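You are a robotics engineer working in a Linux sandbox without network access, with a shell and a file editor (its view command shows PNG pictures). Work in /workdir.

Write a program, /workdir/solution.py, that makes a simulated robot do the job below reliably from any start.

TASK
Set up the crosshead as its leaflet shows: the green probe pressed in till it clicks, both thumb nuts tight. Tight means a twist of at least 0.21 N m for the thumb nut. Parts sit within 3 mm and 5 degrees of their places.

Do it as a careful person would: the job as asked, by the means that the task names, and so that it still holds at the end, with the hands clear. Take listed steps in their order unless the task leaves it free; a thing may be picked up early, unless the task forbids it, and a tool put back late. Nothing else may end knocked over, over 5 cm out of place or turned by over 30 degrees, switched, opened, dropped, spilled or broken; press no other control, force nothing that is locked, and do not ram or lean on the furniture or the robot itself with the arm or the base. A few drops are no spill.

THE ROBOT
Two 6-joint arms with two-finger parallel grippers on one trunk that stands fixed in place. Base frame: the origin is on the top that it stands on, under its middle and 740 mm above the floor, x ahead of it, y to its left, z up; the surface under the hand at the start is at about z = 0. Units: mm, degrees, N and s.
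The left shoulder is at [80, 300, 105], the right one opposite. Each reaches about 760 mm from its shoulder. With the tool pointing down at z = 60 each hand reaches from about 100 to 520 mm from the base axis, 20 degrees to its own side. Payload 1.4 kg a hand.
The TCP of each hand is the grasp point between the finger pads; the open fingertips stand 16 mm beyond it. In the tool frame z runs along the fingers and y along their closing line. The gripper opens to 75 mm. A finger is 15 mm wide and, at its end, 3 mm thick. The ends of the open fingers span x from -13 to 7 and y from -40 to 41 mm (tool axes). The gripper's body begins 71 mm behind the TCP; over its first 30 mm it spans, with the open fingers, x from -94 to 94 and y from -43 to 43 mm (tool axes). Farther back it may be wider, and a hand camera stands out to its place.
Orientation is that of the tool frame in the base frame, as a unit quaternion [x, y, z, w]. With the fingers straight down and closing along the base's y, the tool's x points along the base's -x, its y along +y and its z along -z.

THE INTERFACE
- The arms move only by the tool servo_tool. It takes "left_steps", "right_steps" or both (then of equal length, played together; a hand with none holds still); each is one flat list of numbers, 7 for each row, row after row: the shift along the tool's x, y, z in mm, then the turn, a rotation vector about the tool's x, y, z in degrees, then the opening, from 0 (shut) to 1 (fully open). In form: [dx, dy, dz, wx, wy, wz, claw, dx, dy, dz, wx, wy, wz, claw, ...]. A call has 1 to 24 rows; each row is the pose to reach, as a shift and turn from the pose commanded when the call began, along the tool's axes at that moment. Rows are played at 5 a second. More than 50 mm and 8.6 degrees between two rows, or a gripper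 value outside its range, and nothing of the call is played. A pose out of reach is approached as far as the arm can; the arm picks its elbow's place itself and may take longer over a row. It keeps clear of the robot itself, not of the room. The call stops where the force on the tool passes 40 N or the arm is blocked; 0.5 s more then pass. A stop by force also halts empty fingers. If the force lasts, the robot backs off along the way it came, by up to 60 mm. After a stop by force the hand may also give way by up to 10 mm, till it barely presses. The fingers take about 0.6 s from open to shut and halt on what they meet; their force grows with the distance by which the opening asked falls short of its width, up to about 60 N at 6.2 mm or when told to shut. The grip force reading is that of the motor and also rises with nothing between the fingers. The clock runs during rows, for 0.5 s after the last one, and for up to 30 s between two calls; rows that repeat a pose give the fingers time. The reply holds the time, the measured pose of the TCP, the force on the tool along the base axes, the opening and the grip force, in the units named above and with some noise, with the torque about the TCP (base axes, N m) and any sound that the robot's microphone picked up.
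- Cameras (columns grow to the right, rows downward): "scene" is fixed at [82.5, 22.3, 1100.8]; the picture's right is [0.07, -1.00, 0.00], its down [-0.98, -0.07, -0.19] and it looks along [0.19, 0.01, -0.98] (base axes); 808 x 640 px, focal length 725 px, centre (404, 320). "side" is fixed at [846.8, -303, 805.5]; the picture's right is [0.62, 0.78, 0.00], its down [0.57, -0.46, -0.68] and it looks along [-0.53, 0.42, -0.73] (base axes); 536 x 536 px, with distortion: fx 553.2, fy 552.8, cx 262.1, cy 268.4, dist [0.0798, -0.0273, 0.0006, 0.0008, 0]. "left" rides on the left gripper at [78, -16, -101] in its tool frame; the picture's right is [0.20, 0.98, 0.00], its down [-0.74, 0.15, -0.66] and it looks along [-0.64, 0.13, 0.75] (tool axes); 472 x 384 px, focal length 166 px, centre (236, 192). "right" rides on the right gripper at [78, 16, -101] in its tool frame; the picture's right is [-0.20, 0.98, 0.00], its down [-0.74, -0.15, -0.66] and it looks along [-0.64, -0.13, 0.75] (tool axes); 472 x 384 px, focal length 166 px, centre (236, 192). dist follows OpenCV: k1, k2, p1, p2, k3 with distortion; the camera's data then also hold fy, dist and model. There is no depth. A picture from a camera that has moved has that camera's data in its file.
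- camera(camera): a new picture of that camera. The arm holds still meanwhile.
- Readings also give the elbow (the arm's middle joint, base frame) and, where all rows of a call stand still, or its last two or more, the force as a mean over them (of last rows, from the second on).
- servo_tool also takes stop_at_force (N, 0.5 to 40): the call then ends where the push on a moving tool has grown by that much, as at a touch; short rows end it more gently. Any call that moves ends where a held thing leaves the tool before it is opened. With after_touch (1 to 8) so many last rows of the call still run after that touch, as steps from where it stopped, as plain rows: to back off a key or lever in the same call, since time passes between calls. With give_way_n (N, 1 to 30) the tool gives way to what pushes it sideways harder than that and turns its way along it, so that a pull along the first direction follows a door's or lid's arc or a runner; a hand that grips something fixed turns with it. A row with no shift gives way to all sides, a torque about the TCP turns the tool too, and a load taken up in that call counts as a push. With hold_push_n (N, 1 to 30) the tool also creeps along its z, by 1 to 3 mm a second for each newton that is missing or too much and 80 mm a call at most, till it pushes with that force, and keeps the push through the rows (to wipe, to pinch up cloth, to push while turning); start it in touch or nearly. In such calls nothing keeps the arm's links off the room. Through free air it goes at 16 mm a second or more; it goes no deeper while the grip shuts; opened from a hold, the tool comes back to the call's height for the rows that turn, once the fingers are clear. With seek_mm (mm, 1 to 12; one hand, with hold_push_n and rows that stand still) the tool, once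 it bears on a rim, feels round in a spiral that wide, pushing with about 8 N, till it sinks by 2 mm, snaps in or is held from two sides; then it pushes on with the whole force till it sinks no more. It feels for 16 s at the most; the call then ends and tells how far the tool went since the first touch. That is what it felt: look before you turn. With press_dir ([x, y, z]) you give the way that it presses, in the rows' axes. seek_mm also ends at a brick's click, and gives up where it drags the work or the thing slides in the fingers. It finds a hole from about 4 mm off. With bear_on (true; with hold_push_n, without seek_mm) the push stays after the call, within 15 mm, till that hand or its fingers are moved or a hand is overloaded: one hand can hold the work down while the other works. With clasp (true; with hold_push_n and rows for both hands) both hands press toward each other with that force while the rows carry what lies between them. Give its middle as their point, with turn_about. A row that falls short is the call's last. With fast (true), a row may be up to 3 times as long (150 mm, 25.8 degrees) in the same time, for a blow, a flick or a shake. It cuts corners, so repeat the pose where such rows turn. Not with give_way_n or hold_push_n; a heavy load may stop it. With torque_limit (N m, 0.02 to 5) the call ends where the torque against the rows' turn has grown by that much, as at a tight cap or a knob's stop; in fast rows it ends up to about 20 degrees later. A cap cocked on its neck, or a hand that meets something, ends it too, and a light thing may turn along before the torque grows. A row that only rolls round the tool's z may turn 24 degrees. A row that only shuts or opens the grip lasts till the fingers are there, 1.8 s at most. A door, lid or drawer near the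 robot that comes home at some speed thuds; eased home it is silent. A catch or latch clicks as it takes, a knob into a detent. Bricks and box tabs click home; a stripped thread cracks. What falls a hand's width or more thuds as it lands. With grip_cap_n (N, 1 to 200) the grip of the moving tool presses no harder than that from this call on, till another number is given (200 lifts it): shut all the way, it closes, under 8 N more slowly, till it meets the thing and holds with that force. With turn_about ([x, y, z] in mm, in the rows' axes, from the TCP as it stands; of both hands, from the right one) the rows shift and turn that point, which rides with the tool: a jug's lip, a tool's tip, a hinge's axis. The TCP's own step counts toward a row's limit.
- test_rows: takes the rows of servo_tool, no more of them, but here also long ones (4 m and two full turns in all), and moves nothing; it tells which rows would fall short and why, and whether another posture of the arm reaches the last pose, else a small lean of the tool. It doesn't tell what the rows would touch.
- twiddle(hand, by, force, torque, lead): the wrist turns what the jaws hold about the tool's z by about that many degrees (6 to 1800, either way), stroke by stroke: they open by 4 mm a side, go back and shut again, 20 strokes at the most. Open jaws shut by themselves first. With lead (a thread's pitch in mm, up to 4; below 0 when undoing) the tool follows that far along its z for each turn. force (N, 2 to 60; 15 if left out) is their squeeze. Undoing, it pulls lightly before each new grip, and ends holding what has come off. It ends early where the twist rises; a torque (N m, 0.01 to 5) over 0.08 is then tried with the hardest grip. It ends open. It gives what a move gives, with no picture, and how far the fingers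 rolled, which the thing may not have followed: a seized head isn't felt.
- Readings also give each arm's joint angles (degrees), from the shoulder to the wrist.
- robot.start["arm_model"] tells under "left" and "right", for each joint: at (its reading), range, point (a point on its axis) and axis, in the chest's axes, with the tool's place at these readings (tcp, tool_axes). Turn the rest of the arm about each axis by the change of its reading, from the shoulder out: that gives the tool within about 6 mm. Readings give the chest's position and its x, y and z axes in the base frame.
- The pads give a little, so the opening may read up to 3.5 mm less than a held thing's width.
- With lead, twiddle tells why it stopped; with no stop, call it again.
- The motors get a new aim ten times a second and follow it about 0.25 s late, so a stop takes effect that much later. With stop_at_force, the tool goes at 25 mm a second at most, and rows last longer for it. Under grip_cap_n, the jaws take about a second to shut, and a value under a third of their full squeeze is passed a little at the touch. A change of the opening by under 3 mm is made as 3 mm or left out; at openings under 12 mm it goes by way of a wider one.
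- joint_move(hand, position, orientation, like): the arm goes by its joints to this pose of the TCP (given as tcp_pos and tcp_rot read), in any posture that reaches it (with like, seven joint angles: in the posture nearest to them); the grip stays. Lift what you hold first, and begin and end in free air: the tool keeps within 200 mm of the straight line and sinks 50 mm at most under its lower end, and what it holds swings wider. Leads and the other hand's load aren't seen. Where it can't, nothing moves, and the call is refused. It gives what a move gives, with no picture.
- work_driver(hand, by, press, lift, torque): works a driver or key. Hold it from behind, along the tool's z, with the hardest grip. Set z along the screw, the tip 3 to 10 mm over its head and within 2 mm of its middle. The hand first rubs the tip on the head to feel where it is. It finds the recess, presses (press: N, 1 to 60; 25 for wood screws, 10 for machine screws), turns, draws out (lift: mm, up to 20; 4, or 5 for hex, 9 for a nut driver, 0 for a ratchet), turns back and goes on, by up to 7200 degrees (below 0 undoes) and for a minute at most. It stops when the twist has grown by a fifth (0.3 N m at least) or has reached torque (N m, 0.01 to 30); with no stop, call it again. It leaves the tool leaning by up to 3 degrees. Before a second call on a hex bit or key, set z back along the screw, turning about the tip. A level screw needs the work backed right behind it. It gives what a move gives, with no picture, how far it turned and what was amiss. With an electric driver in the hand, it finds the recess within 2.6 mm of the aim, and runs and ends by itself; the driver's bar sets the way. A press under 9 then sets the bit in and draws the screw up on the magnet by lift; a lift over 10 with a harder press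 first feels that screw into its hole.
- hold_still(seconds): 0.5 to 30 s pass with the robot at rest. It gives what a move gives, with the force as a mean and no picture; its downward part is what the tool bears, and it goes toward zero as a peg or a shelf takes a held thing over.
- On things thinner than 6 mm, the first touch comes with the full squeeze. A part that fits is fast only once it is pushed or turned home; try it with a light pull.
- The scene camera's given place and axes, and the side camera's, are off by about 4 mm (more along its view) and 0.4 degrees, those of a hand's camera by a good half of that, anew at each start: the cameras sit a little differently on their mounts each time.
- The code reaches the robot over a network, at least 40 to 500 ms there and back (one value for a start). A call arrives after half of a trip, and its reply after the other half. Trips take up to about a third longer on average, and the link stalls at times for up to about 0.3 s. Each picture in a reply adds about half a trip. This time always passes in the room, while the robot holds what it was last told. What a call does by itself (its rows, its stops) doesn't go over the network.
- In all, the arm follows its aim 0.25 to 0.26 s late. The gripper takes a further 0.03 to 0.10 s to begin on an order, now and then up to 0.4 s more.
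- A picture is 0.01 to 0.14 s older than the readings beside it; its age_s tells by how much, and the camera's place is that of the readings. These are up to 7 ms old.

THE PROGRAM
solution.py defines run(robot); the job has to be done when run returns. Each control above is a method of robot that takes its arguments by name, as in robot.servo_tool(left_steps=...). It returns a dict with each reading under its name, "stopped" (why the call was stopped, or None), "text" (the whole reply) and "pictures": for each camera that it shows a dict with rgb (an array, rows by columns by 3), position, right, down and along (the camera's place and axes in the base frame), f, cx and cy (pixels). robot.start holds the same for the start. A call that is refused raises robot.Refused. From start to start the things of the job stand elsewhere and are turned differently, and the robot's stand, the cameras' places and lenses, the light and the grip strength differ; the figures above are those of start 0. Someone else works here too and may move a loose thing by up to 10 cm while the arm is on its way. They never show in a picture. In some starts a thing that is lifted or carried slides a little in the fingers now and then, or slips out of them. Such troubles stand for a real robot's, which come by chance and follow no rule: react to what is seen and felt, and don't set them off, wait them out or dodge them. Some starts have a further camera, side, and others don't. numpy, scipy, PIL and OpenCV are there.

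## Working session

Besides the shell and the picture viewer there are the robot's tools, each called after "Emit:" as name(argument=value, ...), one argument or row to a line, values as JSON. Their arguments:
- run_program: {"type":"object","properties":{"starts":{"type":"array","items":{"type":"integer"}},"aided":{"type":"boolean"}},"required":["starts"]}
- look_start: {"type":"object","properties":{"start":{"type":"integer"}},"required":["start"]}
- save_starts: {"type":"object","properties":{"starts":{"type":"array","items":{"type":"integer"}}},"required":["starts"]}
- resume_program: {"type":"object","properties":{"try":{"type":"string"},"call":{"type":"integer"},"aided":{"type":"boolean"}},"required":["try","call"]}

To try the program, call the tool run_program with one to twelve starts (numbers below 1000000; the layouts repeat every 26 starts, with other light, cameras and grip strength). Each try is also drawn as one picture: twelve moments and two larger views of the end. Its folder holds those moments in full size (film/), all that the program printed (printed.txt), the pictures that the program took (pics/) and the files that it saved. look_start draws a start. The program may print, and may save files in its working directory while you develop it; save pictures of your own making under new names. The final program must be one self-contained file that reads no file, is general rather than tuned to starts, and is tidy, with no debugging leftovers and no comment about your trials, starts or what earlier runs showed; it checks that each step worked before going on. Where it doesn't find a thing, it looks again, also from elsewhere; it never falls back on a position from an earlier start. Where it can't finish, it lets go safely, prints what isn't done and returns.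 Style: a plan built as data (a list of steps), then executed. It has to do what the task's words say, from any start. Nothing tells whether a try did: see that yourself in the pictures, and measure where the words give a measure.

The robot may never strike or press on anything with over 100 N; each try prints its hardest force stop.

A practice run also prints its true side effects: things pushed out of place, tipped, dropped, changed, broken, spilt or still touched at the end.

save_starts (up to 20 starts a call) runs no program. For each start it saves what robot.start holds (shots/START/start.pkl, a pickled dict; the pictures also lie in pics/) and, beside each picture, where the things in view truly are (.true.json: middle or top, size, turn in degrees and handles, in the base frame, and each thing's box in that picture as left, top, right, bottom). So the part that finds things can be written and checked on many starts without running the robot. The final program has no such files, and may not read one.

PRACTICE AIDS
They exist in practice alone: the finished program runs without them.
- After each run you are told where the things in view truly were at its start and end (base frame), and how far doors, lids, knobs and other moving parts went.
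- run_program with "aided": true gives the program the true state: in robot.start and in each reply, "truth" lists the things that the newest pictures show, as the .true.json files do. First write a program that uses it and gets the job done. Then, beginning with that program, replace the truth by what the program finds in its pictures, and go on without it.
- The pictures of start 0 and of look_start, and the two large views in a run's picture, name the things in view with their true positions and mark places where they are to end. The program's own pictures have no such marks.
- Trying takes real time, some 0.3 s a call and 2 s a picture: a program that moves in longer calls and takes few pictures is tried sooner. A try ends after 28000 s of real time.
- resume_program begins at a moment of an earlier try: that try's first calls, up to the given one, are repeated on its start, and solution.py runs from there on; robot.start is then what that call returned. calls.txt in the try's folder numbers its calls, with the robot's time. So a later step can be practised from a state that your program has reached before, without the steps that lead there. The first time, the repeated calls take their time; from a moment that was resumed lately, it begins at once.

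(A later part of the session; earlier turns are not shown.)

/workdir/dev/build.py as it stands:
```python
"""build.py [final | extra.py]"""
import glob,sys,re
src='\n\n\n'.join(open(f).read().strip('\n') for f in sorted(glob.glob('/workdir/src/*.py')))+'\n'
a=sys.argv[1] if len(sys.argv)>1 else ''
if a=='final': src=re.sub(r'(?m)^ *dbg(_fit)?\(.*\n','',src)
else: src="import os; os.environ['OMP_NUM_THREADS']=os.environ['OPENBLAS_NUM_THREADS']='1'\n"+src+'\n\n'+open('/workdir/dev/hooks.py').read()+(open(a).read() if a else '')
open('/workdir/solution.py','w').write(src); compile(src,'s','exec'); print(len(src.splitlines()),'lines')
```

```bash
cd /workdir && awk '$1>=87 && $1<=275' runs/068_start175/log.txt | grep -v -E " found | swept left|STATE" | sed -E 's/ +/ /g' | cut -c1-190 | head -120
```

```text
87 t234 NUTS ([685.0, 24.0], 683)
87 t234 hold nut right 16.95 tilt 50 [4.66 0. 9.71] 15 bank 0.17
88 t241 swept right [31. 42.64 59.31 21.84 95.12 17.82] [-0.23 0.23 0.25 -0.43 -0.27 0.17] [ 0.91 -0.47 6.06] False
89 t241 #20 locate nut agree 0.89 n 63
89 t241 sighted nut [688.33 24.81 -0.16] [687.92 24.83 0.01] 0.87
90 t246 swept right [27.11 67.49 30.1 26.39 91.78 14.99] [-0.14 0.31 -0.25 -0.02 -0.05 0. ] [ 0.22 -0.93 2.78] False
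91 t246 #21 locate nut agree 0.34 n 79
91 t246 #22 locate nut agree 0.76 n 80
91 t246 sighted nut [696.62 27.9 -0.25] [695.8 27.62 0.01] 0.79
91 t246 TROUBLE the right arm does not reach there
95 t258 swept right [-74.63 -35.19 87.58 80.37 89.64 0.03] [-0.51 0.05 0.09 0.33 -0.11 -0.04] [ 2.36 -1.04 3.94] False
99 t276 swept right [-141.31 -35.18 88.04 81.11 89.39 -0.4 ] [ 0.95 0.28 -0.12 -0.02 0.61 0.37] [-0.38 2.13 -0.08] False
103 t297 swept right [ 1.98 -35.02 88.03 80.98 91.91 1.74] [-1.16 0.35 -0.17 -0.04 -1.4 -1.25] [0.1 0.89 0.05] False
105 t308 swept right [ -1.11 -14.64 56.7 -30.07 88.9 -0.5 ] [ 0.34 0.13 -0.22 -0.3 0.06 -0.33] [ 1.89 -0.56 0.36] False
107 t312 examined nut (0.98, [189.0, 182.0, 0.0], 0) (0.52, [190.0, 196.0, 15.0], -100) (0.67, [191.0, 181.0, 14.0], 0)
109 t317 examined nut (0.95, [189.0, 181.0, 0.0], 0) (0.44, [178.0, 189.0, 15.0], -39) (0.58, [192.0, 183.0, 14.0], 0)
113 t332 swept right [25.88 41.58 49.6 32.61 93.26 3.11] [ 0.4 0.83 -0.84 0.75 0.33 0.09] [ 0.56 -0.19 4.13] False
114 t332 examined nut (1.0, [689.0, 23.0, 0.0], 0) (0.38, [673.0, 28.0, 15.0], -39) (0.58, [689.0, 22.0, 14.0], 0)
115 t336 swept right [ 16.96 40.86 59.51 33.25 56.92 -31.39] [-0.14 -0.4 0.32 -0.03 -0.24 -0.23] [-0.02 0.85 -3.39] False
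116 t336 examined nut (0.96, [689.0, 20.0, 0.0], 0) (0.54, [690.0, 24.0, 15.0], -121) (0.74, [694.0, 26.0, 14.0], 0)
116 t336 NUTS ([689.0, 23.0], 688)
116 t336 hold nut right 21.08 tilt 53 [ 4.03 0. 11.86] 40 bank 0.00
117 t342 swept right [28.58 41.93 61.13 19.34 79.72 -7.96] [ 0.08 0.12 0.54 -0.74 0.03 0.47] [-0.91 1.34 0.47] False
118 t342 #23 locate nut agree 0.91 n 64
118 t342 sighted nut [688.32 24.14 -3.55] [681.99 22.15 -0.02] 0.67
119 t344 swept right [25.12 61.86 40.73 20.34 77.11 -9.27] [-0.1 -0.76 1.16 -1.37 -0.33 -0.27] [ 0.02 -1.59 -2.7 ] False
120 t344 #24 locate nut agree 0.95 n 80
120 t344 sighted nut [690.23 24.62 -2.08] [681.82 20.34 -0.04] 0.61
126 t352 at grasp [ 0.69 -0.46 0.24 0.15 0.07 0.07] [-3.4 -1.5 0.2]
127 t354 shut 0.00 43.10 [-5.67 -1.06 -2.48 0.19 -0.49 -0.08] [-0.25 0.05 -0.23]
127 t354 TROUBLE the fingers missed the nut
131 t365 swept right [-74.89 -35.19 87.92 81.1 89.48 -0.4 ] [-0.27 0.23 -0.25 0.47 0.49 0.49] [1.11 1.35 0.62] False
135 t384 swept right [-139.73 -34.54 87.63 81.03 90.84 0.81] [-0.5 -0.17 0.09 0.41 -0.55 -0.48] [-1.88 -0.28 0.79] False
139 t404 swept right [ -0.13 -35.25 87.4 81.72 90.1 -0.4 ] [ 0.14 0.13 0.54 -0.32 -0.71 -0.15] [-3.38 -0.97 1.97] False
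142 t420 swept right [26.13 41.8 65.6 18.09 77.89 -9.42] [ 0.17 0.36 -0.26 -0.18 -0.48 -0.07] [ 0.21 -0.5 -1.44] False
143 t420 examined nut (0.95, [692.0, 30.0, 0.0], 0) (0.49, [691.0, 13.0, 15.0], 113) (0.72, [700.0, 34.0, 14.0], 0)
144 t424 swept right [ 33.31 46.33 56.3 27.28 113.61 22.74] [ 0.13 0.21 0.26 -0.06 0.28 0.05] [0.18 1.8 0.45] False
145 t424 examined nut (0.89, [693.0, 30.0, 0.0], 0) (0.48, [693.0, 33.0, 15.0], -161) (0.72, [706.0, 31.0, 14.0], 0)
147 t433 swept right [ 0.28 -14.75 57.09 -29.69 90.03 -1.1 ] [-0.55 -0.37 0.39 -0.68 -0.32 0.82] [ 5. 0.04 -1.71] False
150 t440 examined nut (0.98, [188.0, 182.0, 0.0], 0) (0.53, [195.0, 195.0, 15.0], -106) (0.69, [191.0, 181.0, 14.0], 0)
152 t444 examined nut (0.96, [190.0, 181.0, 0.0], 0) (0.39, [182.0, 193.0, 15.0], -58) (0.56, [193.0, 183.0, 14.0], 0)
152 t444 NUTS ([692.0, 30.0], 687)
152 t444 hold nut right 26.57 tilt 53 [5.03 0. 9.86] 15 bank 0.17
156 t462 swept right [25.07 40.95 64.66 15.94 91.03 14.33] [ 0.29 0.56 -0.25 0.12 0.19 0.31] [ 0.01 -3.17 0.42] False
157 t462 #25 locate nut agree 0.94 n 65
157 t462 sighted nut [692.2 29.85 -2.41] [687.87 28.54 -0.01] 0.78
158 t465 swept right [27.91 64.09 38.7 18.81 92.99 15.71] [ 0.04 -0.05 0.25 -0.21 0.22 0.08] [-0.1 2.09 -1. ] False
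159 t465 #26 locate nut agree 0.79 n 82
159 t465 sighted nut [690.17 30.6 -2.15] [683.94 29.61 -0.04] 0.54
164 t472 at grasp [-0.56 -0.69 0.46 -0.17 -0.2 0.2 ] [-0.8 -0.5 0.8]
165 t473 shut 0.00 38.80 [-4.21 -0.21 -0.73 -0.24 -0.49 0.23] [-4.05 -2.02 -0.31]
165 t473 TROUBLE the fingers missed the nut
169 t485 swept right [-74.98 -35.07 88.42 80.72 89.37 -0.69] [-0.36 -0.03 -0.08 0.58 0.45 0.48] [ 1.46 -0.29 -1.33] False
173 t503 swept right [-140.3 -34.82 87.77 81.03 90.68 0.88] [-0.04 -0.19 0.03 0.44 -0.08 -0.28] [-1.79 1.14 0.71] False
177 t523 swept right [ -0.21 -34.69 87.67 81.7 89.72 -0.27] [ 0.44 -0.47 0.42 -0.27 0.07 -0.06] [-1.43 0.02 -0.62] False
179 t533 swept right [ 0.13 -15.09 57.07 -29.87 89.83 -0.03] [ 0.23 0.14 -0.05 -0.5 0.32 0.04] [-0.09 0.85 -0.26] False
181 t537 examined nut (0.96, [188.0, 182.0, 0.0], 0) (0.48, [191.0, 196.0, 15.0], -102) (0.67, [190.0, 181.0, 14.0], 0)
183 t541 examined nut (0.98, [190.0, 182.0, 0.0], 0) (0.48, [180.0, 192.0, 15.0], -48) (0.54, [192.0, 183.0, 14.0], 0)
187 t557 swept right [26.13 50.09 50.43 24.21 93.75 3.94] [ 0.16 0.18 0.37 -0.14 0.11 -0.05] [0.55 0.99 3.41] False
188 t557 examined nut (0.89, [716.0, 43.0, 0.0], 0) (0.43, [718.0, 44.0, 15.0], -149) (0.73, [727.0, 48.0, 14.0], 0)
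189 t561 swept right [ 17.37 52.81 39.3 41.39 57.11 -30.52] [-0.24 0.22 -0.82 0.73 -0.42 -0.36] [ 0.38 -0.1 -4.39] False
190 t561 examined nut (0.97, [718.0, 39.0, 0.0], 0) (0.51, [726.0, 49.0, 15.0], -131) (0.78, [724.0, 46.0, 14.0], 0)
190 t561 NUTS ([718.0, 39.0], 708)
190 t561 option left [-0.87 -0.5 0. ] 5 inf 19.96
190 t561 option left [-0.57 -0.82 0. ] 5 inf 58.70
190 t561 option left [-1. -0.09 0. ] 5 inf 27.15
190 t561 option left [-0.17 -0.98 0. ] 5 inf 20.90
190 t561 option left [-0.94 0.34 0. ] 5 inf 28.33
190 t561 option right [-0.87 -0.5 0. ] 5 inf 26.19
190 t561 option right [-0.57 -0.82 0. ] 5 inf 23.06
190 t561 option right [-1. -0.09 0. ] 5 32.11 25.80
190 t561 option right [-0.17 -0.98 0. ] 5 inf 16.49
190 t561 option right [-0.94 0.34 0. ] 5 33.81 22.16
190 t561 stroke 53.70 210
190 t561 rake right -174.30 [ 0.59 0.64 -0.5 ] [-0.46 -0.24 -0.85]
191 t595 swept right [ 22.06 45.93 67.44 4.71 66.64 -93.35] [ 0.08 -0.51 0.23 -0.67 0.13 -0.18] [-1.18 0.89 -3.96] False
192 t595 unsteady [-1.42 2.18 0.38]
194 t597 #27 locate nut agree 0.93 n 66
194 t597 sighted nut [715.81 42.27 -2.17] [715.17 39.31 -0.02] 0.94
195 t600 swept right [ 24.72 69.56 41.4 5.63 69.29 -91.81] [ 0.17 0.6 -1.49 0.8 -0.09 0.37] [-0.41 -1.57 -1.27] False
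196 t600 #28 locate nut agree 0.94 n 18
196 t600 sighted nut [716.96 38.43 -2.01] [717.16 34.09 -0.01] 0.90
201 t608 dragged [ 1.67 -0.53 -5.25]
202 t612 dragged [ 4.74 -3.69 -4.81]
203 t615 dragged [ 0.55 -1.02 -10.2 ]
205 t618 swept right [ 23.14 61.21 49.57 12.48 59.81 -89.69] [ 0.11 -0.57 -0.09 0.1 -0.02 0.25] [-0.55 0.75 -1.45] False
207 t627 swept right [-75.39 -35.11 87.4 81.3 89.48 -0.33] [ 0.12 -0.33 0.68 0.05 0.8 0.58] [-0.2 1.33 2.58] False
211 t645 swept right [-139.38 -34.9 87.69 81. 91.16 1.01] [-0.66 -0.4 0.75 -0.04 -0.57 -0.56] [-0.92 0.36 1.4 ] False
215 t664 swept right [ 0.7 -35.17 88.31 81.24 90.21 0.21] [-0.71 -0.26 0.31 -0.28 -0.72 -0.77] [-1.53 1.35 -1.69] False
217 t675 swept right [ -1.33 -15.22 57.46 -30.12 89.26 -0.24] [ 0.5 0.29 -0.42 -0.26 0.11 -0.44] [ 0.35 -2.26 -0.97] False
219 t678 examined nut (0.96, [188.0, 182.0, 0.0], 0) (0.5, [189.0, 195.0, 15.0], -99) (0.63, [190.0, 180.0, 14.0], 0)
221 t683 examined nut (0.98, [191.0, 182.0, 0.0], 0) (0.44, [192.0, 168.0, 15.0], 101) (0.6, [192.0, 183.0, 14.0], 0)
225 t699 swept right [26.82 48.95 52.44 23.23 94.11 3.86] [ 0.21 0.56 -0.33 0.4 -0.05 0.14] [0.29 1.02 4.03] False
226 t699 examined nut (0.91, [709.0, 46.0, 0.0], 0) (0.46, [711.0, 44.0, 15.0], -169) (0.67, [720.0, 52.0, 14.0], 0)
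227 t703 swept right [ 17.85 51. 41.78 40.16 56.89 -30.1 ] [-0.03 0.56 -0.6 0.65 -0.04 -0.2 ] [ 0.45 -0.12 0.61] False
228 t703 examined nut (0.96, [711.0, 41.0, 0.0], 0) (0.51, [718.0, 44.0, 15.0], -149) (0.82, [717.0, 48.0, 14.0], 0)
228 t703 NUTS ([711.0, 41.0], 701)
228 t703 option left [-0.87 -0.5 0. ] 5 inf 20.89
228 t703 option left [-0.57 -0.82 0. ] 5 inf 18.84
228 t703 option left [-1. -0.09 0. ] 5 inf 27.37
228 t703 option left [-0.17 -0.98 0. ] 5 inf 57.45
228 t703 option left [-0.94 0.34 0. ] 5 inf 29.69
228 t703 option right [-0.87 -0.5 0. ] 5 66.98 14.45
228 t703 option right [-0.57 -0.82 0. ] 5 inf 32.16
228 t703 option right [-1. -0.09 0. ] 5 31.26 25.66
228 t703 option right [-0.17 -0.98 0. ] 5 inf 18.64
228 t703 option right [-0.94 0.34 0. ] 5 32.74 20.78
228 t703 stroke 52.66 210
228 t703 rake right -174.26 [ 0.58 0.64 -0.5 ] [-0.46 -0.25 -0.85]
229 t728 swept right [ 22.47 45.29 68.99 4.09 66.52 -93.46] [ 0.25 -0.81 0.77 -0.79 0.35 0.12] [ 0.26 1.47 -6.56] False
230 t728 #29 locate nut agree 0.94 n 66
230 t728 sighted nut [710.31 44.46 -1.22] [709.9 42.77 -0.01] 0.95
231 t733 swept right [ 25.17 69.5 40.65 6.37 68.9 -91.2 ] [ 0.32 -0.36 1.53 -0.9 0.02 0.07] [1.47 0.59 3.09] False
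232 t733 #30 locate nut agree 0.86 n 31
232 t733 sighted nut [714.06 42.56 -0.39] [714.1 41.62 -0. ] 0.81
237 t742 dragged [ 0.75 -0.48 -3.74]
238 t745 dragged [ 4.25 -1.32 -1.82]
239 t748 dragged [ 4.82 -1.25 -1.52]
241 t751 swept right [ 24.02 61.39 51.03 9.03 60.79 -89.24] [ 0.11 -0.55 -0.36 0.8 -0.13 0.17] [-0.52 0.36 -2.81] False
243 t760 swept right [-75.25 -35.45 88.32 81.13 89.9 -0.39] [-0.04 -0.17 0.2 0.13 0.35 0.54] [-1.27 1.9 -0.82] False
```

View /workdir/runs/068_start175/film.png

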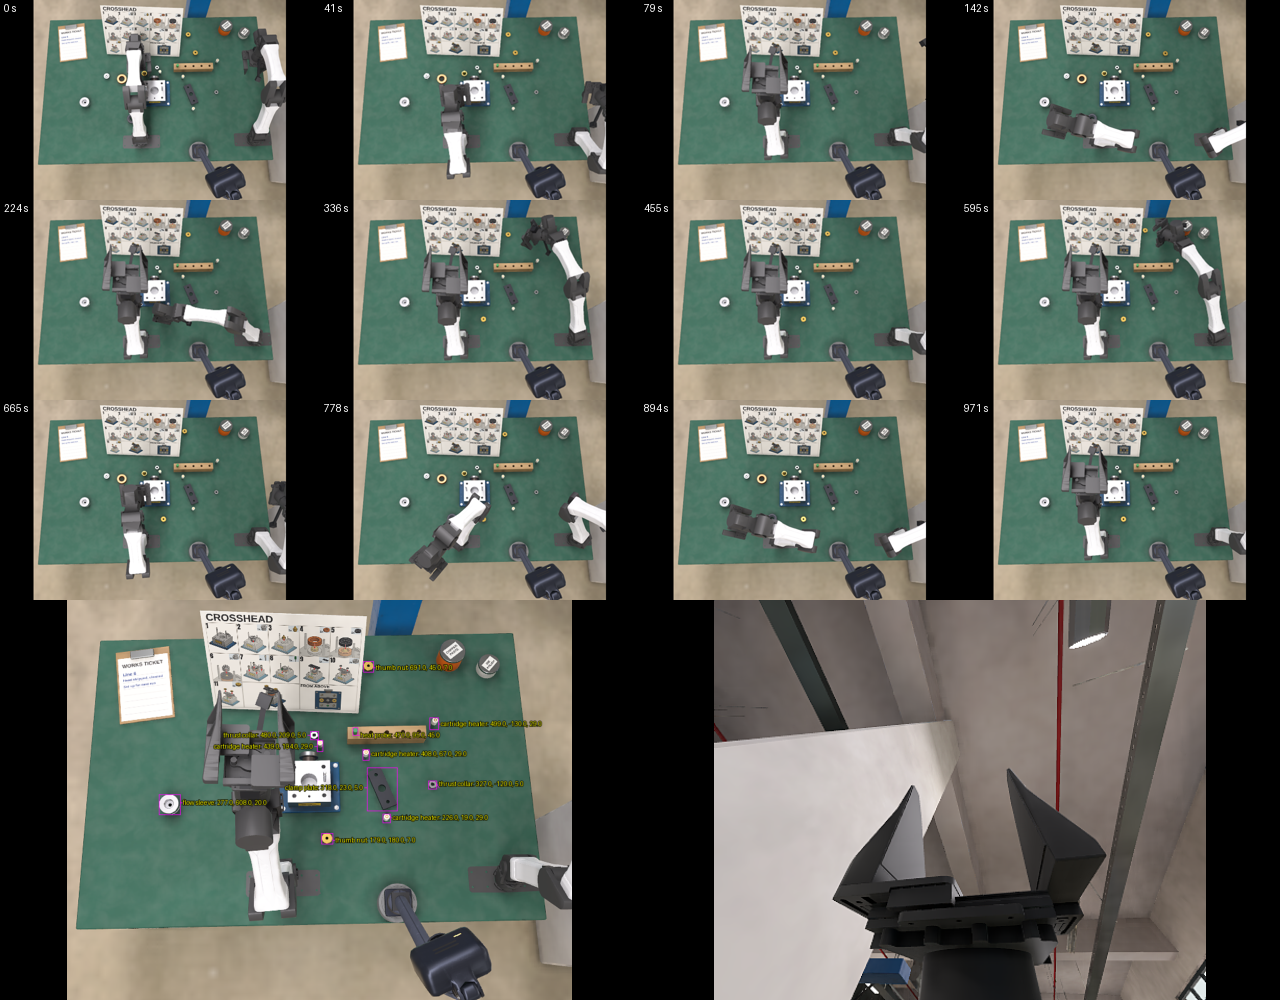

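```bash
cd /workdir && cp -r src src_068_rejected && cp src_065/*.py src/ && python dev/build.py final && cmp solution.py final_065.py && echo restored; ls runs | grep -E "start(26[1-9]|27[0-9])$"
```

```text
2245 lines
restored
```

Emit:
run_program(
  starts=[261,262,263,264,265,266,267,268,269,273,274,279],
)

```text
start 261: the program ran to its end; ended at 1436 s after 987 calls; force stops 0; side effects: none; picture: runs/069_start261/film.png
truly, at the start (base frame, mm): flow sleeve middle [488.0, 87.0, 20.0], turned 98.0 degrees; brass guider middle [169.0, 221.0, 22.0], turned 98.0 degrees; melt ring middle [482.0, 192.0, 8.0], turned 86.0 degrees; die carrier middle [404.0, 273.0, 11.0], turned -112.0 degrees; nosed die middle [452.0, 419.0, 13.0], turned 93.0 degrees; clamp plate middle [370.0, -29.0, 5.0], turned 26.0 degrees; thrust collar middle [209.0, -64.0, 5.0], turned 8.0 degrees; thrust collar middle [329.0, -263.0, 5.0], turned -31.0 degrees; cartridge heater middle [318.0, -167.0, 29.0], turned 149.0 degrees; cartridge heater middle [501.0, -10.0, 29.0], turned 106.0 degrees; cartridge heater middle [540.0, -47.0, 29.0], turned -94.0 degrees; cartridge heater middle [372.0, -157.0, 29.0], turned -88.0 degrees; thumb nut middle [151.0, 105.0, 7.0], turned -90.0 degrees; thumb nut middle [210.0, -119.0, 7.0], turned -153.0 degrees; heat probe middle [470.0, -5.0, 45.0], turned -90.0 degrees; crosshead leaflet middle [675.0, 164.0, 133.0], turned -91.0 degrees
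truly, at the end (base frame, mm): flow sleeve middle [325.0, 125.0, 60.0], turned 38.0 degrees; brass guider middle [325.0, 125.0, 90.0], turned 8.0 degrees; melt ring middle [325.0, 126.0, 88.0], turned 16.0 degrees; die carrier middle [325.0, 126.0, 101.0], turned 178.0 degrees; nosed die middle [325.0, 126.0, 117.0], turned 13.0 degrees; clamp plate middle [326.0, 125.0, 126.0], turned 90.0 degrees; thrust collar middle [325.0, 167.0, 136.0], turned 48.0 degrees; thrust collar middle [326.0, 83.0, 135.0], turned 26.0 degrees; cartridge heater middle [365.0, 165.0, 61.0], turned 164.0 degrees; cartridge heater middle [285.0, 85.0, 61.0], turned 136.0 degrees; cartridge heater middle [285.0, 165.0, 61.0], turned -73.0 degrees; cartridge heater middle [365.0, 85.0, 61.0], turned -73.0 degrees; thumb nut middle [325.0, 167.0, 147.0], turned 55.0 degrees; thumb nut middle [325.0, 83.0, 146.0], turned 55.0 degrees; heat probe middle [283.0, 125.0, 69.0], turned -48.0 degrees
The crosshead is set up.

start 262: the program ran to its end; ended at 1143 s after 825 calls; force stops 0; side effects: none; picture: runs/069_start262/film.png
truly, at the start (base frame, mm): flow sleeve middle [362.0, 373.0, 20.0], turned 159.0 degrees; brass guider middle [363.0, 286.0, 22.0], turned -138.0 degrees; melt ring middle [194.0, 58.0, 8.0], turned 44.0 degrees; die carrier middle [205.0, 326.0, 11.0], turned 148.0 degrees; nosed die middle [535.0, 462.0, 13.0], turned 108.0 degrees; clamp plate middle [289.0, -123.0, 5.0], turned -60.0 degrees; thrust collar middle [184.0, 239.0, 5.0], turned -128.0 degrees; thrust collar middle [354.0, -240.0, 5.0], turned -92.0 degrees; cartridge heater middle [478.0, 157.0, 29.0], turned 68.0 degrees; cartridge heater middle [88.0, -59.0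, 29.0], turned -16.0 degrees; cartridge heater middle [509.0, 102.0, 29.0], turned 97.0 degrees; cartridge heater middle [521.0, 52.0, 29.0], turned 78.0 degrees; thumb nut middle [387.0, -94.0, 7.0], turned 106.0 degrees; thumb nut middle [400.0, 14.0, 7.0], turned -133.0 degrees; heat probe middle [470.0, -5.0, 45.0], turned -90.0 degrees; die polish tin middle [680.0, -405.0, 18.0], turned -42.0 degrees
truly, at the end (base frame, mm): flow sleeve middle [325.0, 125.0, 60.0], turned 49.0 degrees; brass guider middle [325.0, 125.0, 90.0], turned 132.0 degrees; melt ring middle [325.0, 125.0, 88.0], turned 85.0 degrees; die carrier middle [324.0, 125.0, 101.0], turned 178.0 degrees; nosed die middle [325.0, 126.0, 117.0], turned 28.0 degrees; clamp plate middle [325.0, 126.0, 126.0], turned -90.0 degrees; thrust collar middle [325.0, 82.0, 135.0], turned -59.0 degrees; thrust collar middle [326.0, 167.0, 136.0], turned -61.0 degrees; cartridge heater middle [365.0, 85.0, 61.0], turned 68.0 degrees; cartridge heater middle [365.0, 165.0, 61.0], turned 4.0 degrees; cartridge heater middle [285.0, 165.0, 61.0], turned 137.0 degrees; cartridge heater middle [285.0, 85.0, 61.0], turned 80.0 degrees; thumb nut middle [325.0, 167.0, 148.0], turned -56.0 degrees; thumb nut middle [325.0, 83.0, 146.0], turned 70.0 degrees; heat probe middle [283.0, 125.0, 69.0], turned -48.0 degrees
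The crosshead is set up.

start 263: the program ran to its end; ended at 1308 s after 918 calls; force stops 0; side effects: none; picture: runs/069_start263/film.png
truly, at the start (base frame, mm): flow sleeve middle [476.0, 120.0, 20.0], turned -141.0 degrees; brass guider middle [125.0, 124.0, 22.0], turned -120.0 degrees; melt ring middle [389.0, 280.0, 8.0], turned -161.0 degrees; die carrier middle [264.0, 191.0, 11.0], turned 127.0 degrees; nosed die middle [506.0, 236.0, 13.0], turned -118.0 degrees; clamp plate middle [219.0, -38.0, 5.0], turned -60.0 degrees; thrust collar middle [170.0, 194.0, 5.0], turned -111.0 degrees; thrust collar middle [368.0, -284.0, 5.0], turned 52.0 degrees; cartridge heater middle [352.0, -139.0, 29.0], turned 85.0 degrees; cartridge heater middle [466.0, 17.0, 29.0], turned 101.0 degrees; cartridge heater middle [284.0, -131.0, 29.0], turned 120.0 degrees; cartridge heater middle [257.0, -307.0, 29.0], turned -175.0 degrees; thumb nut middle [602.0, -228.0, 7.0], turned -10.0 degrees; thumb nut middle [372.0, -61.0, 7.0], turned 26.0 degrees; heat probe middle [470.0, -55.0, 45.0], turned -90.0 degrees; copper paste tin middle [710.0, -345.0, 30.0], turned -52.0 degrees
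truly, at the end (base frame, mm): flow sleeve middle [325.0, 75.0, 60.0], turned 149.0 degrees; brass guider middle [324.0, 75.0, 90.0], turned 111.0 degrees; melt ring middle [324.0, 76.0, 88.0], turned 119.0 degrees; die carrier middle [324.0, 76.0, 101.0], turned 117.0 degrees; nosed die middle [324.0, 75.0, 117.0], turned -167.0 degrees; clamp plate middle [325.0, 75.0, 126.0], turned -91.0 degrees; thrust collar middle [325.0, 32.0, 135.0], turned -159.0 degrees; thrust collar middle [326.0, 116.0, 136.0], turned 111.0 degrees; cartridge heater middle [365.0, 35.0, 61.0], turned -119.0 degrees; cartridge heater middle [285.0, 115.0, 61.0], turned 81.0 degrees; cartridge heater middle [365.0, 115.0, 61.0], turned 132.0 degrees; cartridge heater middle [285.0, 35.0, 61.0], turned -123.0 degrees; thumb nut middle [325.0, 33.0, 147.0], turned -118.0 degrees; thumb nut middle [325.0, 117.0, 147.0], turned 130.0 degrees; heat probe middle [283.0, 75.0, 69.0], turned -120.0 degrees
The crosshead is set up.

start 264: the program ran to its end; ended at 1303 s after 945 calls; force stops 0; side effects: none; picture: runs/069_start264/film.png
truly, at the start (base frame, mm): flow sleeve middle [173.0, -169.0, 20.0], turned 45.0 degrees; brass guider middle [466.0, 116.0, 22.0], turned -100.0 degrees; melt ring middle [464.0, -92.0, 8.0], turned 154.0 degrees; die carrier middle [248.0, 129.0, 11.0], turned -57.0 degrees; nosed die middle [139.0, -50.0, 13.0], turned 78.0 degrees; clamp plate middle [488.0, -562.0, 5.0], turned -147.0 degrees; thrust collar middle [361.0, -53.0, 5.0], turned 89.0 degrees; thrust collar middle [313.0, -321.0, 5.0], turned -44.0 degrees; cartridge heater middle [170.0, -255.0, 29.0], turned -1.0 degrees; cartridge heater middle [353.0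, -353.0, 29.0], turned 2.0 degrees; cartridge heater middle [542.0, -228.0, 29.0], turned -32.0 degrees; cartridge heater middle [261.0, -372.0, 29.0], turned 33.0 degrees; thumb nut middle [480.0, -208.0, 7.0], turned 173.0 degrees; thumb nut middle [524.0, -364.0, 7.0], turned 151.0 degrees; heat probe middle [470.0, -305.0, 45.0], turned -90.0 degrees; tooling clipboard middle [650.0, 305.0, 6.0], turned -83.0 degrees
truly, at the end (base frame, mm): flow sleeve middle [325.0, -175.0, 60.0], turned 115.0 degrees; brass guider middle [325.0, -175.0, 90.0], turned -146.0 degrees; melt ring middle [325.0, -175.0, 88.0], turned -156.0 degrees; die carrier middle [325.0, -174.0, 101.0], turned -62.0 degrees; nosed die middle [324.0, -174.0, 117.0], turned 79.0 degrees; clamp plate middle [325.0, -175.0, 126.0], turned -91.0 degrees; thrust collar middle [326.0, -133.0, 136.0], turned 55.0 degrees; thrust collar middle [325.0, -218.0, 135.0], turned -71.0 degrees; cartridge heater middle [285.0, -215.0, 61.0], turned -78.0 degrees; cartridge heater middle [365.0, -135.0, 61.0], turned 32.0 degrees; cartridge heater middle [285.0, -135.0, 61.0], turned -52.0 degrees; cartridge heater middle [365.0, -215.0, 61.0], turned 32.0 degrees; thumb nut middle [325.0, -217.0, 146.0], turned -94.0 degrees; thumb nut middle [325.0, -133.0, 147.0], turned -133.0 degrees; heat probe middle [283.0, -175.0, 69.0], turned -90.0 degrees
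The crosshead is set up.

start 265: the program ran to its end; ended at 1165 s after 887 calls; force stops 0; side effects: none; picture: runs/069_start265/film.png
truly, at the start (base frame, mm): flow sleeve middle [579.0, 511.0, 20.0], turned 124.0 degrees; brass guider middle [398.0, 458.0, 22.0], turned -34.0 degrees; melt ring middle [483.0, 266.0, 8.0], turned 30.0 degrees; die carrier middle [399.0, 358.0, 11.0], turned 118.0 degrees; nosed die middle [511.0, 378.0, 13.0], turned -68.0 degrees; clamp plate middle [211.0, 345.0, 5.0], turned 138.0 degrees; thrust collar middle [159.0, 74.0, 5.0], turned -143.0 degrees; thrust collar middle [464.0, 182.0, 5.0], turned -147.0 degrees; cartridge heater middle [173.0, 161.0, 29.0], turned 29.0 degrees; cartridge heater middle [267.0, -211.0, 29.0], turned -126.0 degrees; cartridge heater middle [283.0, -120.0, 29.0], turned 137.0 degrees; cartridge heater middle [250.0, 91.0, 29.0], turned 158.0 degrees; thumb nut middle [149.0, -225.0, 7.0], turned 67.0 degrees; thumb nut middle [184.0, 225.0, 7.0], turned 139.0 degrees; heat probe middle [329.0, 18.0, 45.0], turned -135.0 degrees; copper paste tin middle [293.0, -357.0, 30.0], turned -97.0 degrees
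truly, at the end (base frame, mm): flow sleeve middle [318.0, 212.0, 60.0], turned 179.0 degrees; brass guider middle [318.0, 212.0, 90.0], turned -8.0 degrees; melt ring middle [318.0, 212.0, 88.0], turned 75.0 degrees; die carrier middle [318.0, 212.0, 101.0], turned 133.0 degrees; nosed die middle [318.0, 212.0, 117.0], turned -63.0 degrees; clamp plate middle [318.0, 211.0, 126.0], turned -136.0 degrees; thrust collar middle [349.0, 241.0, 136.0], turned -85.0 degrees; thrust collar middle [288.0, 182.0, 135.0], turned -174.0 degrees; cartridge heater middle [318.0, 155.0, 61.0], turned -7.0 degrees; cartridge heater middle [261.0, 212.0, 61.0], turned -120.0 degrees; cartridge heater middle [318.0, 269.0, 61.0], turned 142.0 degrees; cartridge heater middle [375.0, 212.0, 61.0], turned -179.0 degrees; thumb nut middle [348.0, 242.0, 147.0], turned -57.0 degrees; thumb nut middle [288.0, 182.0, 146.0], turned -26.0 degrees; heat probe middle [288.0, 242.0, 69.0], turned -129.0 degrees
The crosshead is set up.

start 266: the program ran to its end; ended at 1679 s after 1069 calls; force stops 0; side effects: none; picture: runs/069_start266/film.png
truly, at the start (base frame, mm): flow sleeve middle [278.0, -59.0, 20.0], turned 22.0 degrees; brass guider middle [164.0, -105.0, 22.0], turned -130.0 degrees; melt ring middle [413.0, -1.0, 8.0], turned 141.0 degrees; die carrier middle [379.0, 172.0, 11.0], turned 48.0 degrees; nosed die middle [346.0, 58.0, 13.0], turned 62.0 degrees; clamp plate middle [259.0, -361.0, 5.0], turned 22.0 degrees; thrust collar middle [386.0, -341.0, 5.0], turned -93.0 degrees; thrust collar middle [497.0, -43.0, 5.0], turned -73.0 degrees; cartridge heater middle [462.0, -250.0, 29.0], turned -135.0 degrees; cartridge heater middle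 [487.0, -122.0, 29.0], turned -105.0 degrees; cartridge heater middle [660.0, -359.0, 29.0], turned -143.0 degrees; cartridge heater middle [386.0, -406.0, 29.0], turned 83.0 degrees; thumb nut middle [759.0, -179.0, 7.0], turned -142.0 degrees; thumb nut middle [719.0, -416.0, 7.0], turned 29.0 degrees; heat probe middle [548.0, -166.0, 45.0], turned -45.0 degrees; tooling clipboard middle [244.0, 392.0, 6.0], turned -38.0 degrees
truly, at the end (base frame, mm): flow sleeve middle [353.0, -177.0, 60.0], turned -73.0 degrees; brass guider middle [353.0, -177.0, 90.0], turned 125.0 degrees; melt ring middle [353.0, -176.0, 88.0], turned 76.0 degrees; die carrier middle [353.0, -176.0, 101.0], turned 12.0 degrees; nosed die middle [353.0, -176.0, 117.0], turned -3.0 degrees; clamp plate middle [354.0, -176.0, 126.0], turned -46.0 degrees; thrust collar middle [325.0, -147.0, 136.0], turned -58.0 degrees; thrust collar middle [383.0, -206.0, 135.0], turned -70.0 degrees; cartridge heater middle [410.0, -177.0, 61.0], turned -120.0 degrees; cartridge heater middle [297.0, -177.0, 61.0], turned -51.0 degrees; cartridge heater middle [354.0, -233.0, 61.0], turned -89.0 degrees; cartridge heater middle [354.0, -121.0, 61.0], turned 169.0 degrees; thumb nut middle [383.0, -207.0, 146.0], turned 47.0 degrees; thumb nut middle [324.0, -147.0, 148.0], turned -103.0 degrees; heat probe middle [324.0, -206.0, 69.0], turned -9.0 degrees
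The crosshead is set up.

start 267: the program ran to its end; ended at 1210 s after 907 calls; force stops 0; side effects: none; picture: runs/069_start267/film.png
truly, at the start (base frame, mm): flow sleeve middle [627.0, 348.0, 20.0], turned -162.0 degrees; brass guider middle [431.0, 316.0, 22.0], turned 95.0 degrees; melt ring middle [197.0, 339.0, 8.0], turned -84.0 degrees; die carrier middle [519.0, 297.0, 11.0], turned -89.0 degrees; nosed die middle [340.0, 417.0, 13.0], turned 49.0 degrees; clamp plate middle [81.0, 128.0, 5.0], turned -119.0 degrees; thrust collar middle [264.0, -136.0, 5.0], turned 80.0 degrees; thrust collar middle [251.0, 89.0, 5.0], turned -32.0 degrees; cartridge heater middle [142.0, 23.0, 29.0], turned 156.0 degrees; cartridge heater middle [319.0, -97.0, 29.0], turned -22.0 degrees; cartridge heater middle [304.0, -196.0, 29.0], turned 97.0 degrees; cartridge heater middle [469.0, 111.0, 29.0], turned -125.0 degrees; thumb nut middle [419.0, 95.0, 7.0], turned -112.0 degrees; thumb nut middle [128.0, -81.0, 7.0], turned -95.0 degrees; heat probe middle [329.0, 18.0, 45.0], turned -135.0 degrees; copper paste tin middle [293.0, -357.0, 30.0], turned -97.0 degrees
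truly, at the end (base frame, mm): flow sleeve middle [318.0, 212.0, 60.0], turned -79.0 degrees; melt ring middle [318.0, 213.0, 88.0], turned -99.0 degrees; die carrier middle [318.0, 212.0, 101.0], turned -63.0 degrees; nosed die middle [318.0, 212.0, 117.0], turned 43.0 degrees; clamp plate middle [318.0, 211.0, 126.0], turned 45.0 degrees; thrust collar middle [288.0, 182.0, 135.0], turned 104.0 degrees; thrust collar middle [348.0, 242.0, 136.0], turned 5.0 degrees; cartridge heater middle [375.0, 212.0, 61.0], turned -150.0 degrees; cartridge heater middle [318.0, 155.0, 61.0], turned 33.0 degrees; cartridge heater middle [261.0, 212.0, 61.0], turned 102.0 degrees; cartridge heater middle [318.0, 269.0, 61.0], turned 179.0 degrees; thumb nut middle [288.0, 182.0, 146.0], turned 61.0 degrees; thumb nut middle [348.0, 242.0, 147.0], turned 97.0 degrees; heat probe middle [288.0, 242.0, 69.0], turned -128.0 degrees
The crosshead is set up.

start 268: the program ran to its end; ended at 1414 s after 966 calls; force stops 0; side effects: none; picture: runs/069_start268/film.png
truly, at the start (base frame, mm): flow sleeve middle [248.0, 555.0, 20.0], turned -74.0 degrees; brass guider middle [210.0, 346.0, 22.0], turned 109.0 degrees; melt ring middle [292.0, 425.0, 8.0], turned -56.0 degrees; die carrier middle [429.0, 377.0, 11.0], turned -83.0 degrees; nosed die middle [511.0, 430.0, 13.0], turned -15.0 degrees; clamp plate middle [298.0, -120.0, 5.0], turned -110.0 degrees; thrust collar middle [357.0, 89.0, 5.0], turned 27.0 degrees; thrust collar middle [166.0, 280.0, 5.0], turned 177.0 degrees; cartridge heater middle [535.0, 190.0, 29.0], turned 136.0 degrees; cartridge heater middle [400.0, 105.0, 29.0], turned 62.0 degrees; cartridge heater middle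 [291.0, 100.0, 29.0], turned -96.0 degrees; cartridge heater middle [248.0, 60.0, 29.0], turned -34.0 degrees; thumb nut middle [310.0, 352.0, 7.0], turned -62.0 degrees; thumb nut middle [448.0, 156.0, 7.0], turned -103.0 degrees; heat probe middle [470.0, 95.0, 45.0], turned -90.0 degrees; crosshead leaflet middle [664.0, 197.0, 133.0], turned -89.0 degrees
truly, at the end (base frame, mm): flow sleeve middle [325.0, 225.0, 60.0], turned 147.0 degrees; brass guider middle [325.0, 226.0, 90.0], turned -31.0 degrees; melt ring middle [325.0, 226.0, 88.0], turned -166.0 degrees; die carrier middle [324.0, 226.0, 101.0], turned -163.0 degrees; nosed die middle [325.0, 226.0, 117.0], turned -95.0 degrees; clamp plate middle [325.0, 225.0, 126.0], turned -91.0 degrees; thrust collar middle [326.0, 267.0, 136.0], turned 9.0 degrees; thrust collar middle [325.0, 182.0, 135.0], turned 147.0 degrees; cartridge heater middle [285.0, 185.0, 61.0], turned 136.0 degrees; cartridge heater middle [285.0, 265.0, 61.0], turned 33.0 degrees; cartridge heater middle [365.0, 185.0, 61.0], turned -76.0 degrees; cartridge heater middle [365.0, 265.0, 61.0], turned 35.0 degrees; thumb nut middle [325.0, 267.0, 147.0], turned -39.0 degrees; thumb nut middle [325.0, 183.0, 146.0], turned 59.0 degrees; heat probe middle [283.0, 225.0, 69.0], turned -71.0 degrees
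The crosshead is set up.

start 269: the program ran to its end; ended at 1512 s after 962 calls; force stops 0; side effects: none; picture: runs/069_start269/film.png
truly, at the start (base frame, mm): flow sleeve middle [300.0, 284.0, 20.0], turned 17.0 degrees; brass guider middle [165.0, 278.0, 22.0], turned -13.0 degrees; melt ring middle [487.0, 237.0, 8.0], turned -67.0 degrees; die carrier middle [187.0, 367.0, 11.0], turned 101.0 degrees; nosed die middle [332.0, 460.0, 13.0], turned -120.0 degrees; clamp plate middle [293.0, -29.0, 5.0], turned 166.0 degrees; thrust collar middle [414.0, -272.0, 5.0], turned -7.0 degrees; thrust collar middle [580.0, -61.0, 5.0], turned -75.0 degrees; cartridge heater middle [443.0, 98.0, 29.0], turned 3.0 degrees; cartridge heater middle [571.0, -160.0, 29.0], turned -6.0 degrees; cartridge heater middle [575.0, -112.0, 29.0], turned 162.0 degrees; cartridge heater middle [528.0, 51.0, 29.0], turned -7.0 degrees; thumb nut middle [468.0, 142.0, 7.0], turned -64.0 degrees; thumb nut middle [135.0, -41.0, 7.0], turned -26.0 degrees; heat probe middle [470.0, -5.0, 45.0], turned -90.0 degrees; crosshead leaflet middle [664.0, 184.0, 133.0], turned -93.0 degrees
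truly, at the end (base frame, mm): flow sleeve middle [325.0, 125.0, 60.0], turned -75.0 degrees; brass guider middle [325.0, 125.0, 90.0], turned 43.0 degrees; melt ring middle [324.0, 126.0, 88.0], turned -137.0 degrees; die carrier middle [325.0, 126.0, 101.0], turned 111.0 degrees; nosed die middle [325.0, 126.0, 117.0], turned 150.0 degrees; clamp plate middle [325.0, 125.0, 126.0], turned 90.0 degrees; thrust collar middle [326.0, 166.0, 136.0], turned 35.0 degrees; thrust collar middle [325.0, 83.0, 135.0], turned -99.0 degrees; cartridge heater middle [365.0, 165.0, 61.0], turned 63.0 degrees; cartridge heater middle [365.0, 85.0, 61.0], turned 29.0 degrees; cartridge heater middle [285.0, 85.0, 61.0], turned 170.0 degrees; cartridge heater middle [285.0, 165.0, 61.0], turned -19.0 degrees; thumb nut middle [325.0, 83.0, 146.0], turned -139.0 degrees; thumb nut middle [325.0, 167.0, 147.0], turned 160.0 degrees; heat probe middle [283.0, 125.0, 69.0], turned -49.0 degrees
The crosshead is set up.

start 273: the program ran to its end; ended at 1336 s after 993 calls; force stops 0; side effects: none; picture: runs/069_start273/film.png
truly, at the start (base frame, mm): flow sleeve middle [233.0, -155.0, 20.0], turned -114.0 degrees; brass guider middle [132.0, 81.0, 22.0], turned 146.0 degrees; melt ring middle [140.0, -20.0, 8.0], turned 116.0 degrees; die carrier middle [213.0, 194.0, 11.0], turned 178.0 degrees; nosed die middle [205.0, 120.0, 13.0], turned -56.0 degrees; clamp plate middle [667.0, 35.0, 5.0], turned -7.0 degrees; thrust collar middle [359.0, -112.0, 5.0], turned 93.0 degrees; thrust collar middle [376.0, 148.0, 5.0], turned 19.0 degrees; cartridge heater middle [491.0, -47.0, 29.0], turned 109.0 degrees; cartridge heater middle [288.0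, 247.0, 29.0], turned -133.0 degrees; cartridge heater middle [661.0, 284.0, 29.0], turned -143.0 degrees; cartridge heater middle [784.0, 238.0, 29.0], turned -40.0 degrees; thumb nut middle [463.0, -155.0, 7.0], turned -62.0 degrees; thumb nut middle [466.0, -93.0, 7.0], turned -150.0 degrees; heat probe middle [505.0, 170.0, 45.0], turned 0.0 degrees; crosshead leaflet middle [409.0, 381.0, 133.0], turned 1.0 degrees
truly, at the end (base frame, mm): flow sleeve middle [375.0, 25.0, 60.0], turned -44.0 degrees; brass guider middle [375.0, 25.0, 90.0], turned -145.0 degrees; melt ring middle [375.0, 25.0, 88.0], turned -175.0 degrees; die carrier middle [374.0, 25.0, 101.0], turned 169.0 degrees; nosed die middle [374.0, 25.0, 117.0], turned -46.0 degrees; clamp plate middle [375.0, 26.0, 126.0], turned 0.0 degrees; thrust collar middle [333.0, 26.0, 136.0], turned 118.0 degrees; thrust collar middle [417.0, 25.0, 135.0], turned 72.0 degrees; cartridge heater middle [335.0, -15.0, 61.0], turned 154.0 degrees; cartridge heater middle [335.0, 65.0, 61.0], turned 138.0 degrees; cartridge heater middle [415.0, 65.0, 61.0], turned 129.0 degrees; cartridge heater middle [415.0, -15.0, 61.0], turned -115.0 degrees; thumb nut middle [333.0, 25.0, 147.0], turned 100.0 degrees; thumb nut middle [417.0, 25.0, 146.0], turned 66.0 degrees; heat probe middle [375.0, -17.0, 69.0], turned -70.0 degrees
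The crosshead is set up.

start 274: the program ran to its end; ended at 1585 s after 1152 calls; force stops 0; side effects: none; picture: runs/069_start274/film.png
truly, at the start (base frame, mm): flow sleeve middle [295.0, -17.0, 20.0], turned 119.0 degrees; brass guider middle [432.0, -279.0, 22.0], turned 151.0 degrees; melt ring middle [415.0, -56.0, 8.0], turned 131.0 degrees; die carrier middle [175.0, -89.0, 11.0], turned 118.0 degrees; nosed die middle [275.0, 85.0, 13.0], turned -7.0 degrees; clamp plate middle [188.0, -228.0, 5.0], turned -141.0 degrees; thrust collar middle [462.0, -423.0, 5.0], turned 121.0 degrees; thrust collar middle [559.0, -103.0, 5.0], turned 36.0 degrees; cartridge heater middle [482.0, -263.0, 29.0], turned 32.0 degrees; cartridge heater middle [350.0, -311.0, 29.0], turned -4.0 degrees; cartridge heater middle [567.0, -364.0, 29.0], turned 95.0 degrees; cartridge heater middle [765.0, -161.0, 29.0], turned 108.0 degrees; thumb nut middle [463.0, -107.0, 7.0], turned 41.0 degrees; thumb nut middle [616.0, -143.0, 7.0], turned -91.0 degrees; heat probe middle [548.0, -166.0, 45.0], turned -45.0 degrees; tooling clipboard middle [244.0, 392.0, 6.0], turned -38.0 degrees
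truly, at the end (base frame, mm): flow sleeve middle [354.0, -177.0, 60.0], turned 24.0 degrees; brass guider middle [354.0, -177.0, 90.0], turned 98.0 degrees; melt ring middle [354.0, -177.0, 88.0], turned 6.0 degrees; die carrier middle [353.0, -177.0, 101.0], turned 33.0 degrees; nosed die middle [353.0, -177.0, 117.0], turned -83.0 degrees; clamp plate middle [354.0, -177.0, 126.0], turned 134.0 degrees; thrust collar middle [384.0, -206.0, 135.0], turned -21.0 degrees; cartridge heater middle [410.0, -177.0, 61.0], turned 57.0 degrees; cartridge heater middle [353.0, -120.0, 61.0], turned 61.0 degrees; cartridge heater middle [297.0, -177.0, 61.0], turned 140.0 degrees; cartridge heater middle [354.0, -233.0, 61.0], turned 99.0 degrees; thumb nut middle [383.0, -207.0, 146.0], turned -111.0 degrees; thumb nut middle [324.0, -147.0, 148.0], turned 72.0 degrees; heat probe middle [324.0, -206.0, 69.0], turned -10.0 degrees
The crosshead is set up.

start 279: the program ran to its end; ended at 1593 s after 880 calls; force stops 2, the hardest at 40 N; side effects: none; picture: runs/069_start279/film.png
truly, at the start (base frame, mm): flow sleeve middle [277.0, 608.0, 20.0], turned 95.0 degrees; brass guider middle [441.0, 282.0, 22.0], turned -78.0 degrees; melt ring middle [414.0, 410.0, 8.0], turned 46.0 degrees; die carrier middle [184.0, 351.0, 11.0], turned -156.0 degrees; nosed die middle [431.0, 495.0, 13.0], turned -80.0 degrees; clamp plate middle [318.0, 23.0, 5.0], turned 21.0 degrees; thrust collar middle [327.0, -120.0, 5.0], turned 97.0 degrees; thrust collar middle [480.0, 209.0, 5.0], turned 140.0 degrees; cartridge heater middle [499.0, -130.0, 29.0], turned -94.0 degrees; cartridge heater middle [408.0, 67.0, 29.0], turned -56.0 degrees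; cartridge heater middle [226.0, 19.0, 29.0], turned 116.0 degrees; cartridge heater middle [439.0, 194.0, 29.0], turned 98.0 degrees; thumb nut middle [682.0, 22.0, 7.0], turned -31.0 degrees; thumb nut middle [565.0, -14.0, 7.0], turned -114.0 degrees; heat probe middle [470.0, 95.0, 45.0], turned -90.0 degrees; crosshead leaflet middle [653.0, 283.0, 133.0], turned -93.0 degrees
truly, at the end (base frame, mm): flow sleeve middle [325.0, 225.0, 60.0], turned -41.0 degrees; brass guider middle [325.0, 225.0, 90.0], turned 123.0 degrees; melt ring middle [325.0, 226.0, 88.0], turned -55.0 degrees; die carrier middle [325.0, 226.0, 101.0], turned -137.0 degrees; nosed die middle [324.0, 225.0, 117.0], turned -169.0 degrees; clamp plate middle [325.0, 225.0, 126.0], turned -90.0 degrees; thrust collar middle [324.0, 267.0, 136.0], turned 147.0 degrees; thrust collar middle [324.0, 183.0, 136.0], turned 82.0 degrees; cartridge heater middle [285.0, 185.0, 61.0], turned -72.0 degrees; cartridge heater middle [285.0, 265.0, 61.0], turned -16.0 degrees; cartridge heater middle [365.0, 185.0, 61.0], turned 155.0 degrees; cartridge heater middle [365.0, 265.0, 61.0], turned 127.0 degrees; thumb nut middle [679.0, 20.0, 7.0], turned -14.0 degrees; thumb nut middle [325.0, 267.0, 148.0], turned -65.0 degrees; heat probe middle [283.0, 225.0, 70.0], turned -60.0 degrees
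Stopped: the right arm does not reach there. Not done: fit the nut, run the nut down, tighten the nut, tighten the nut, tighten the nut, clear the hands.
```

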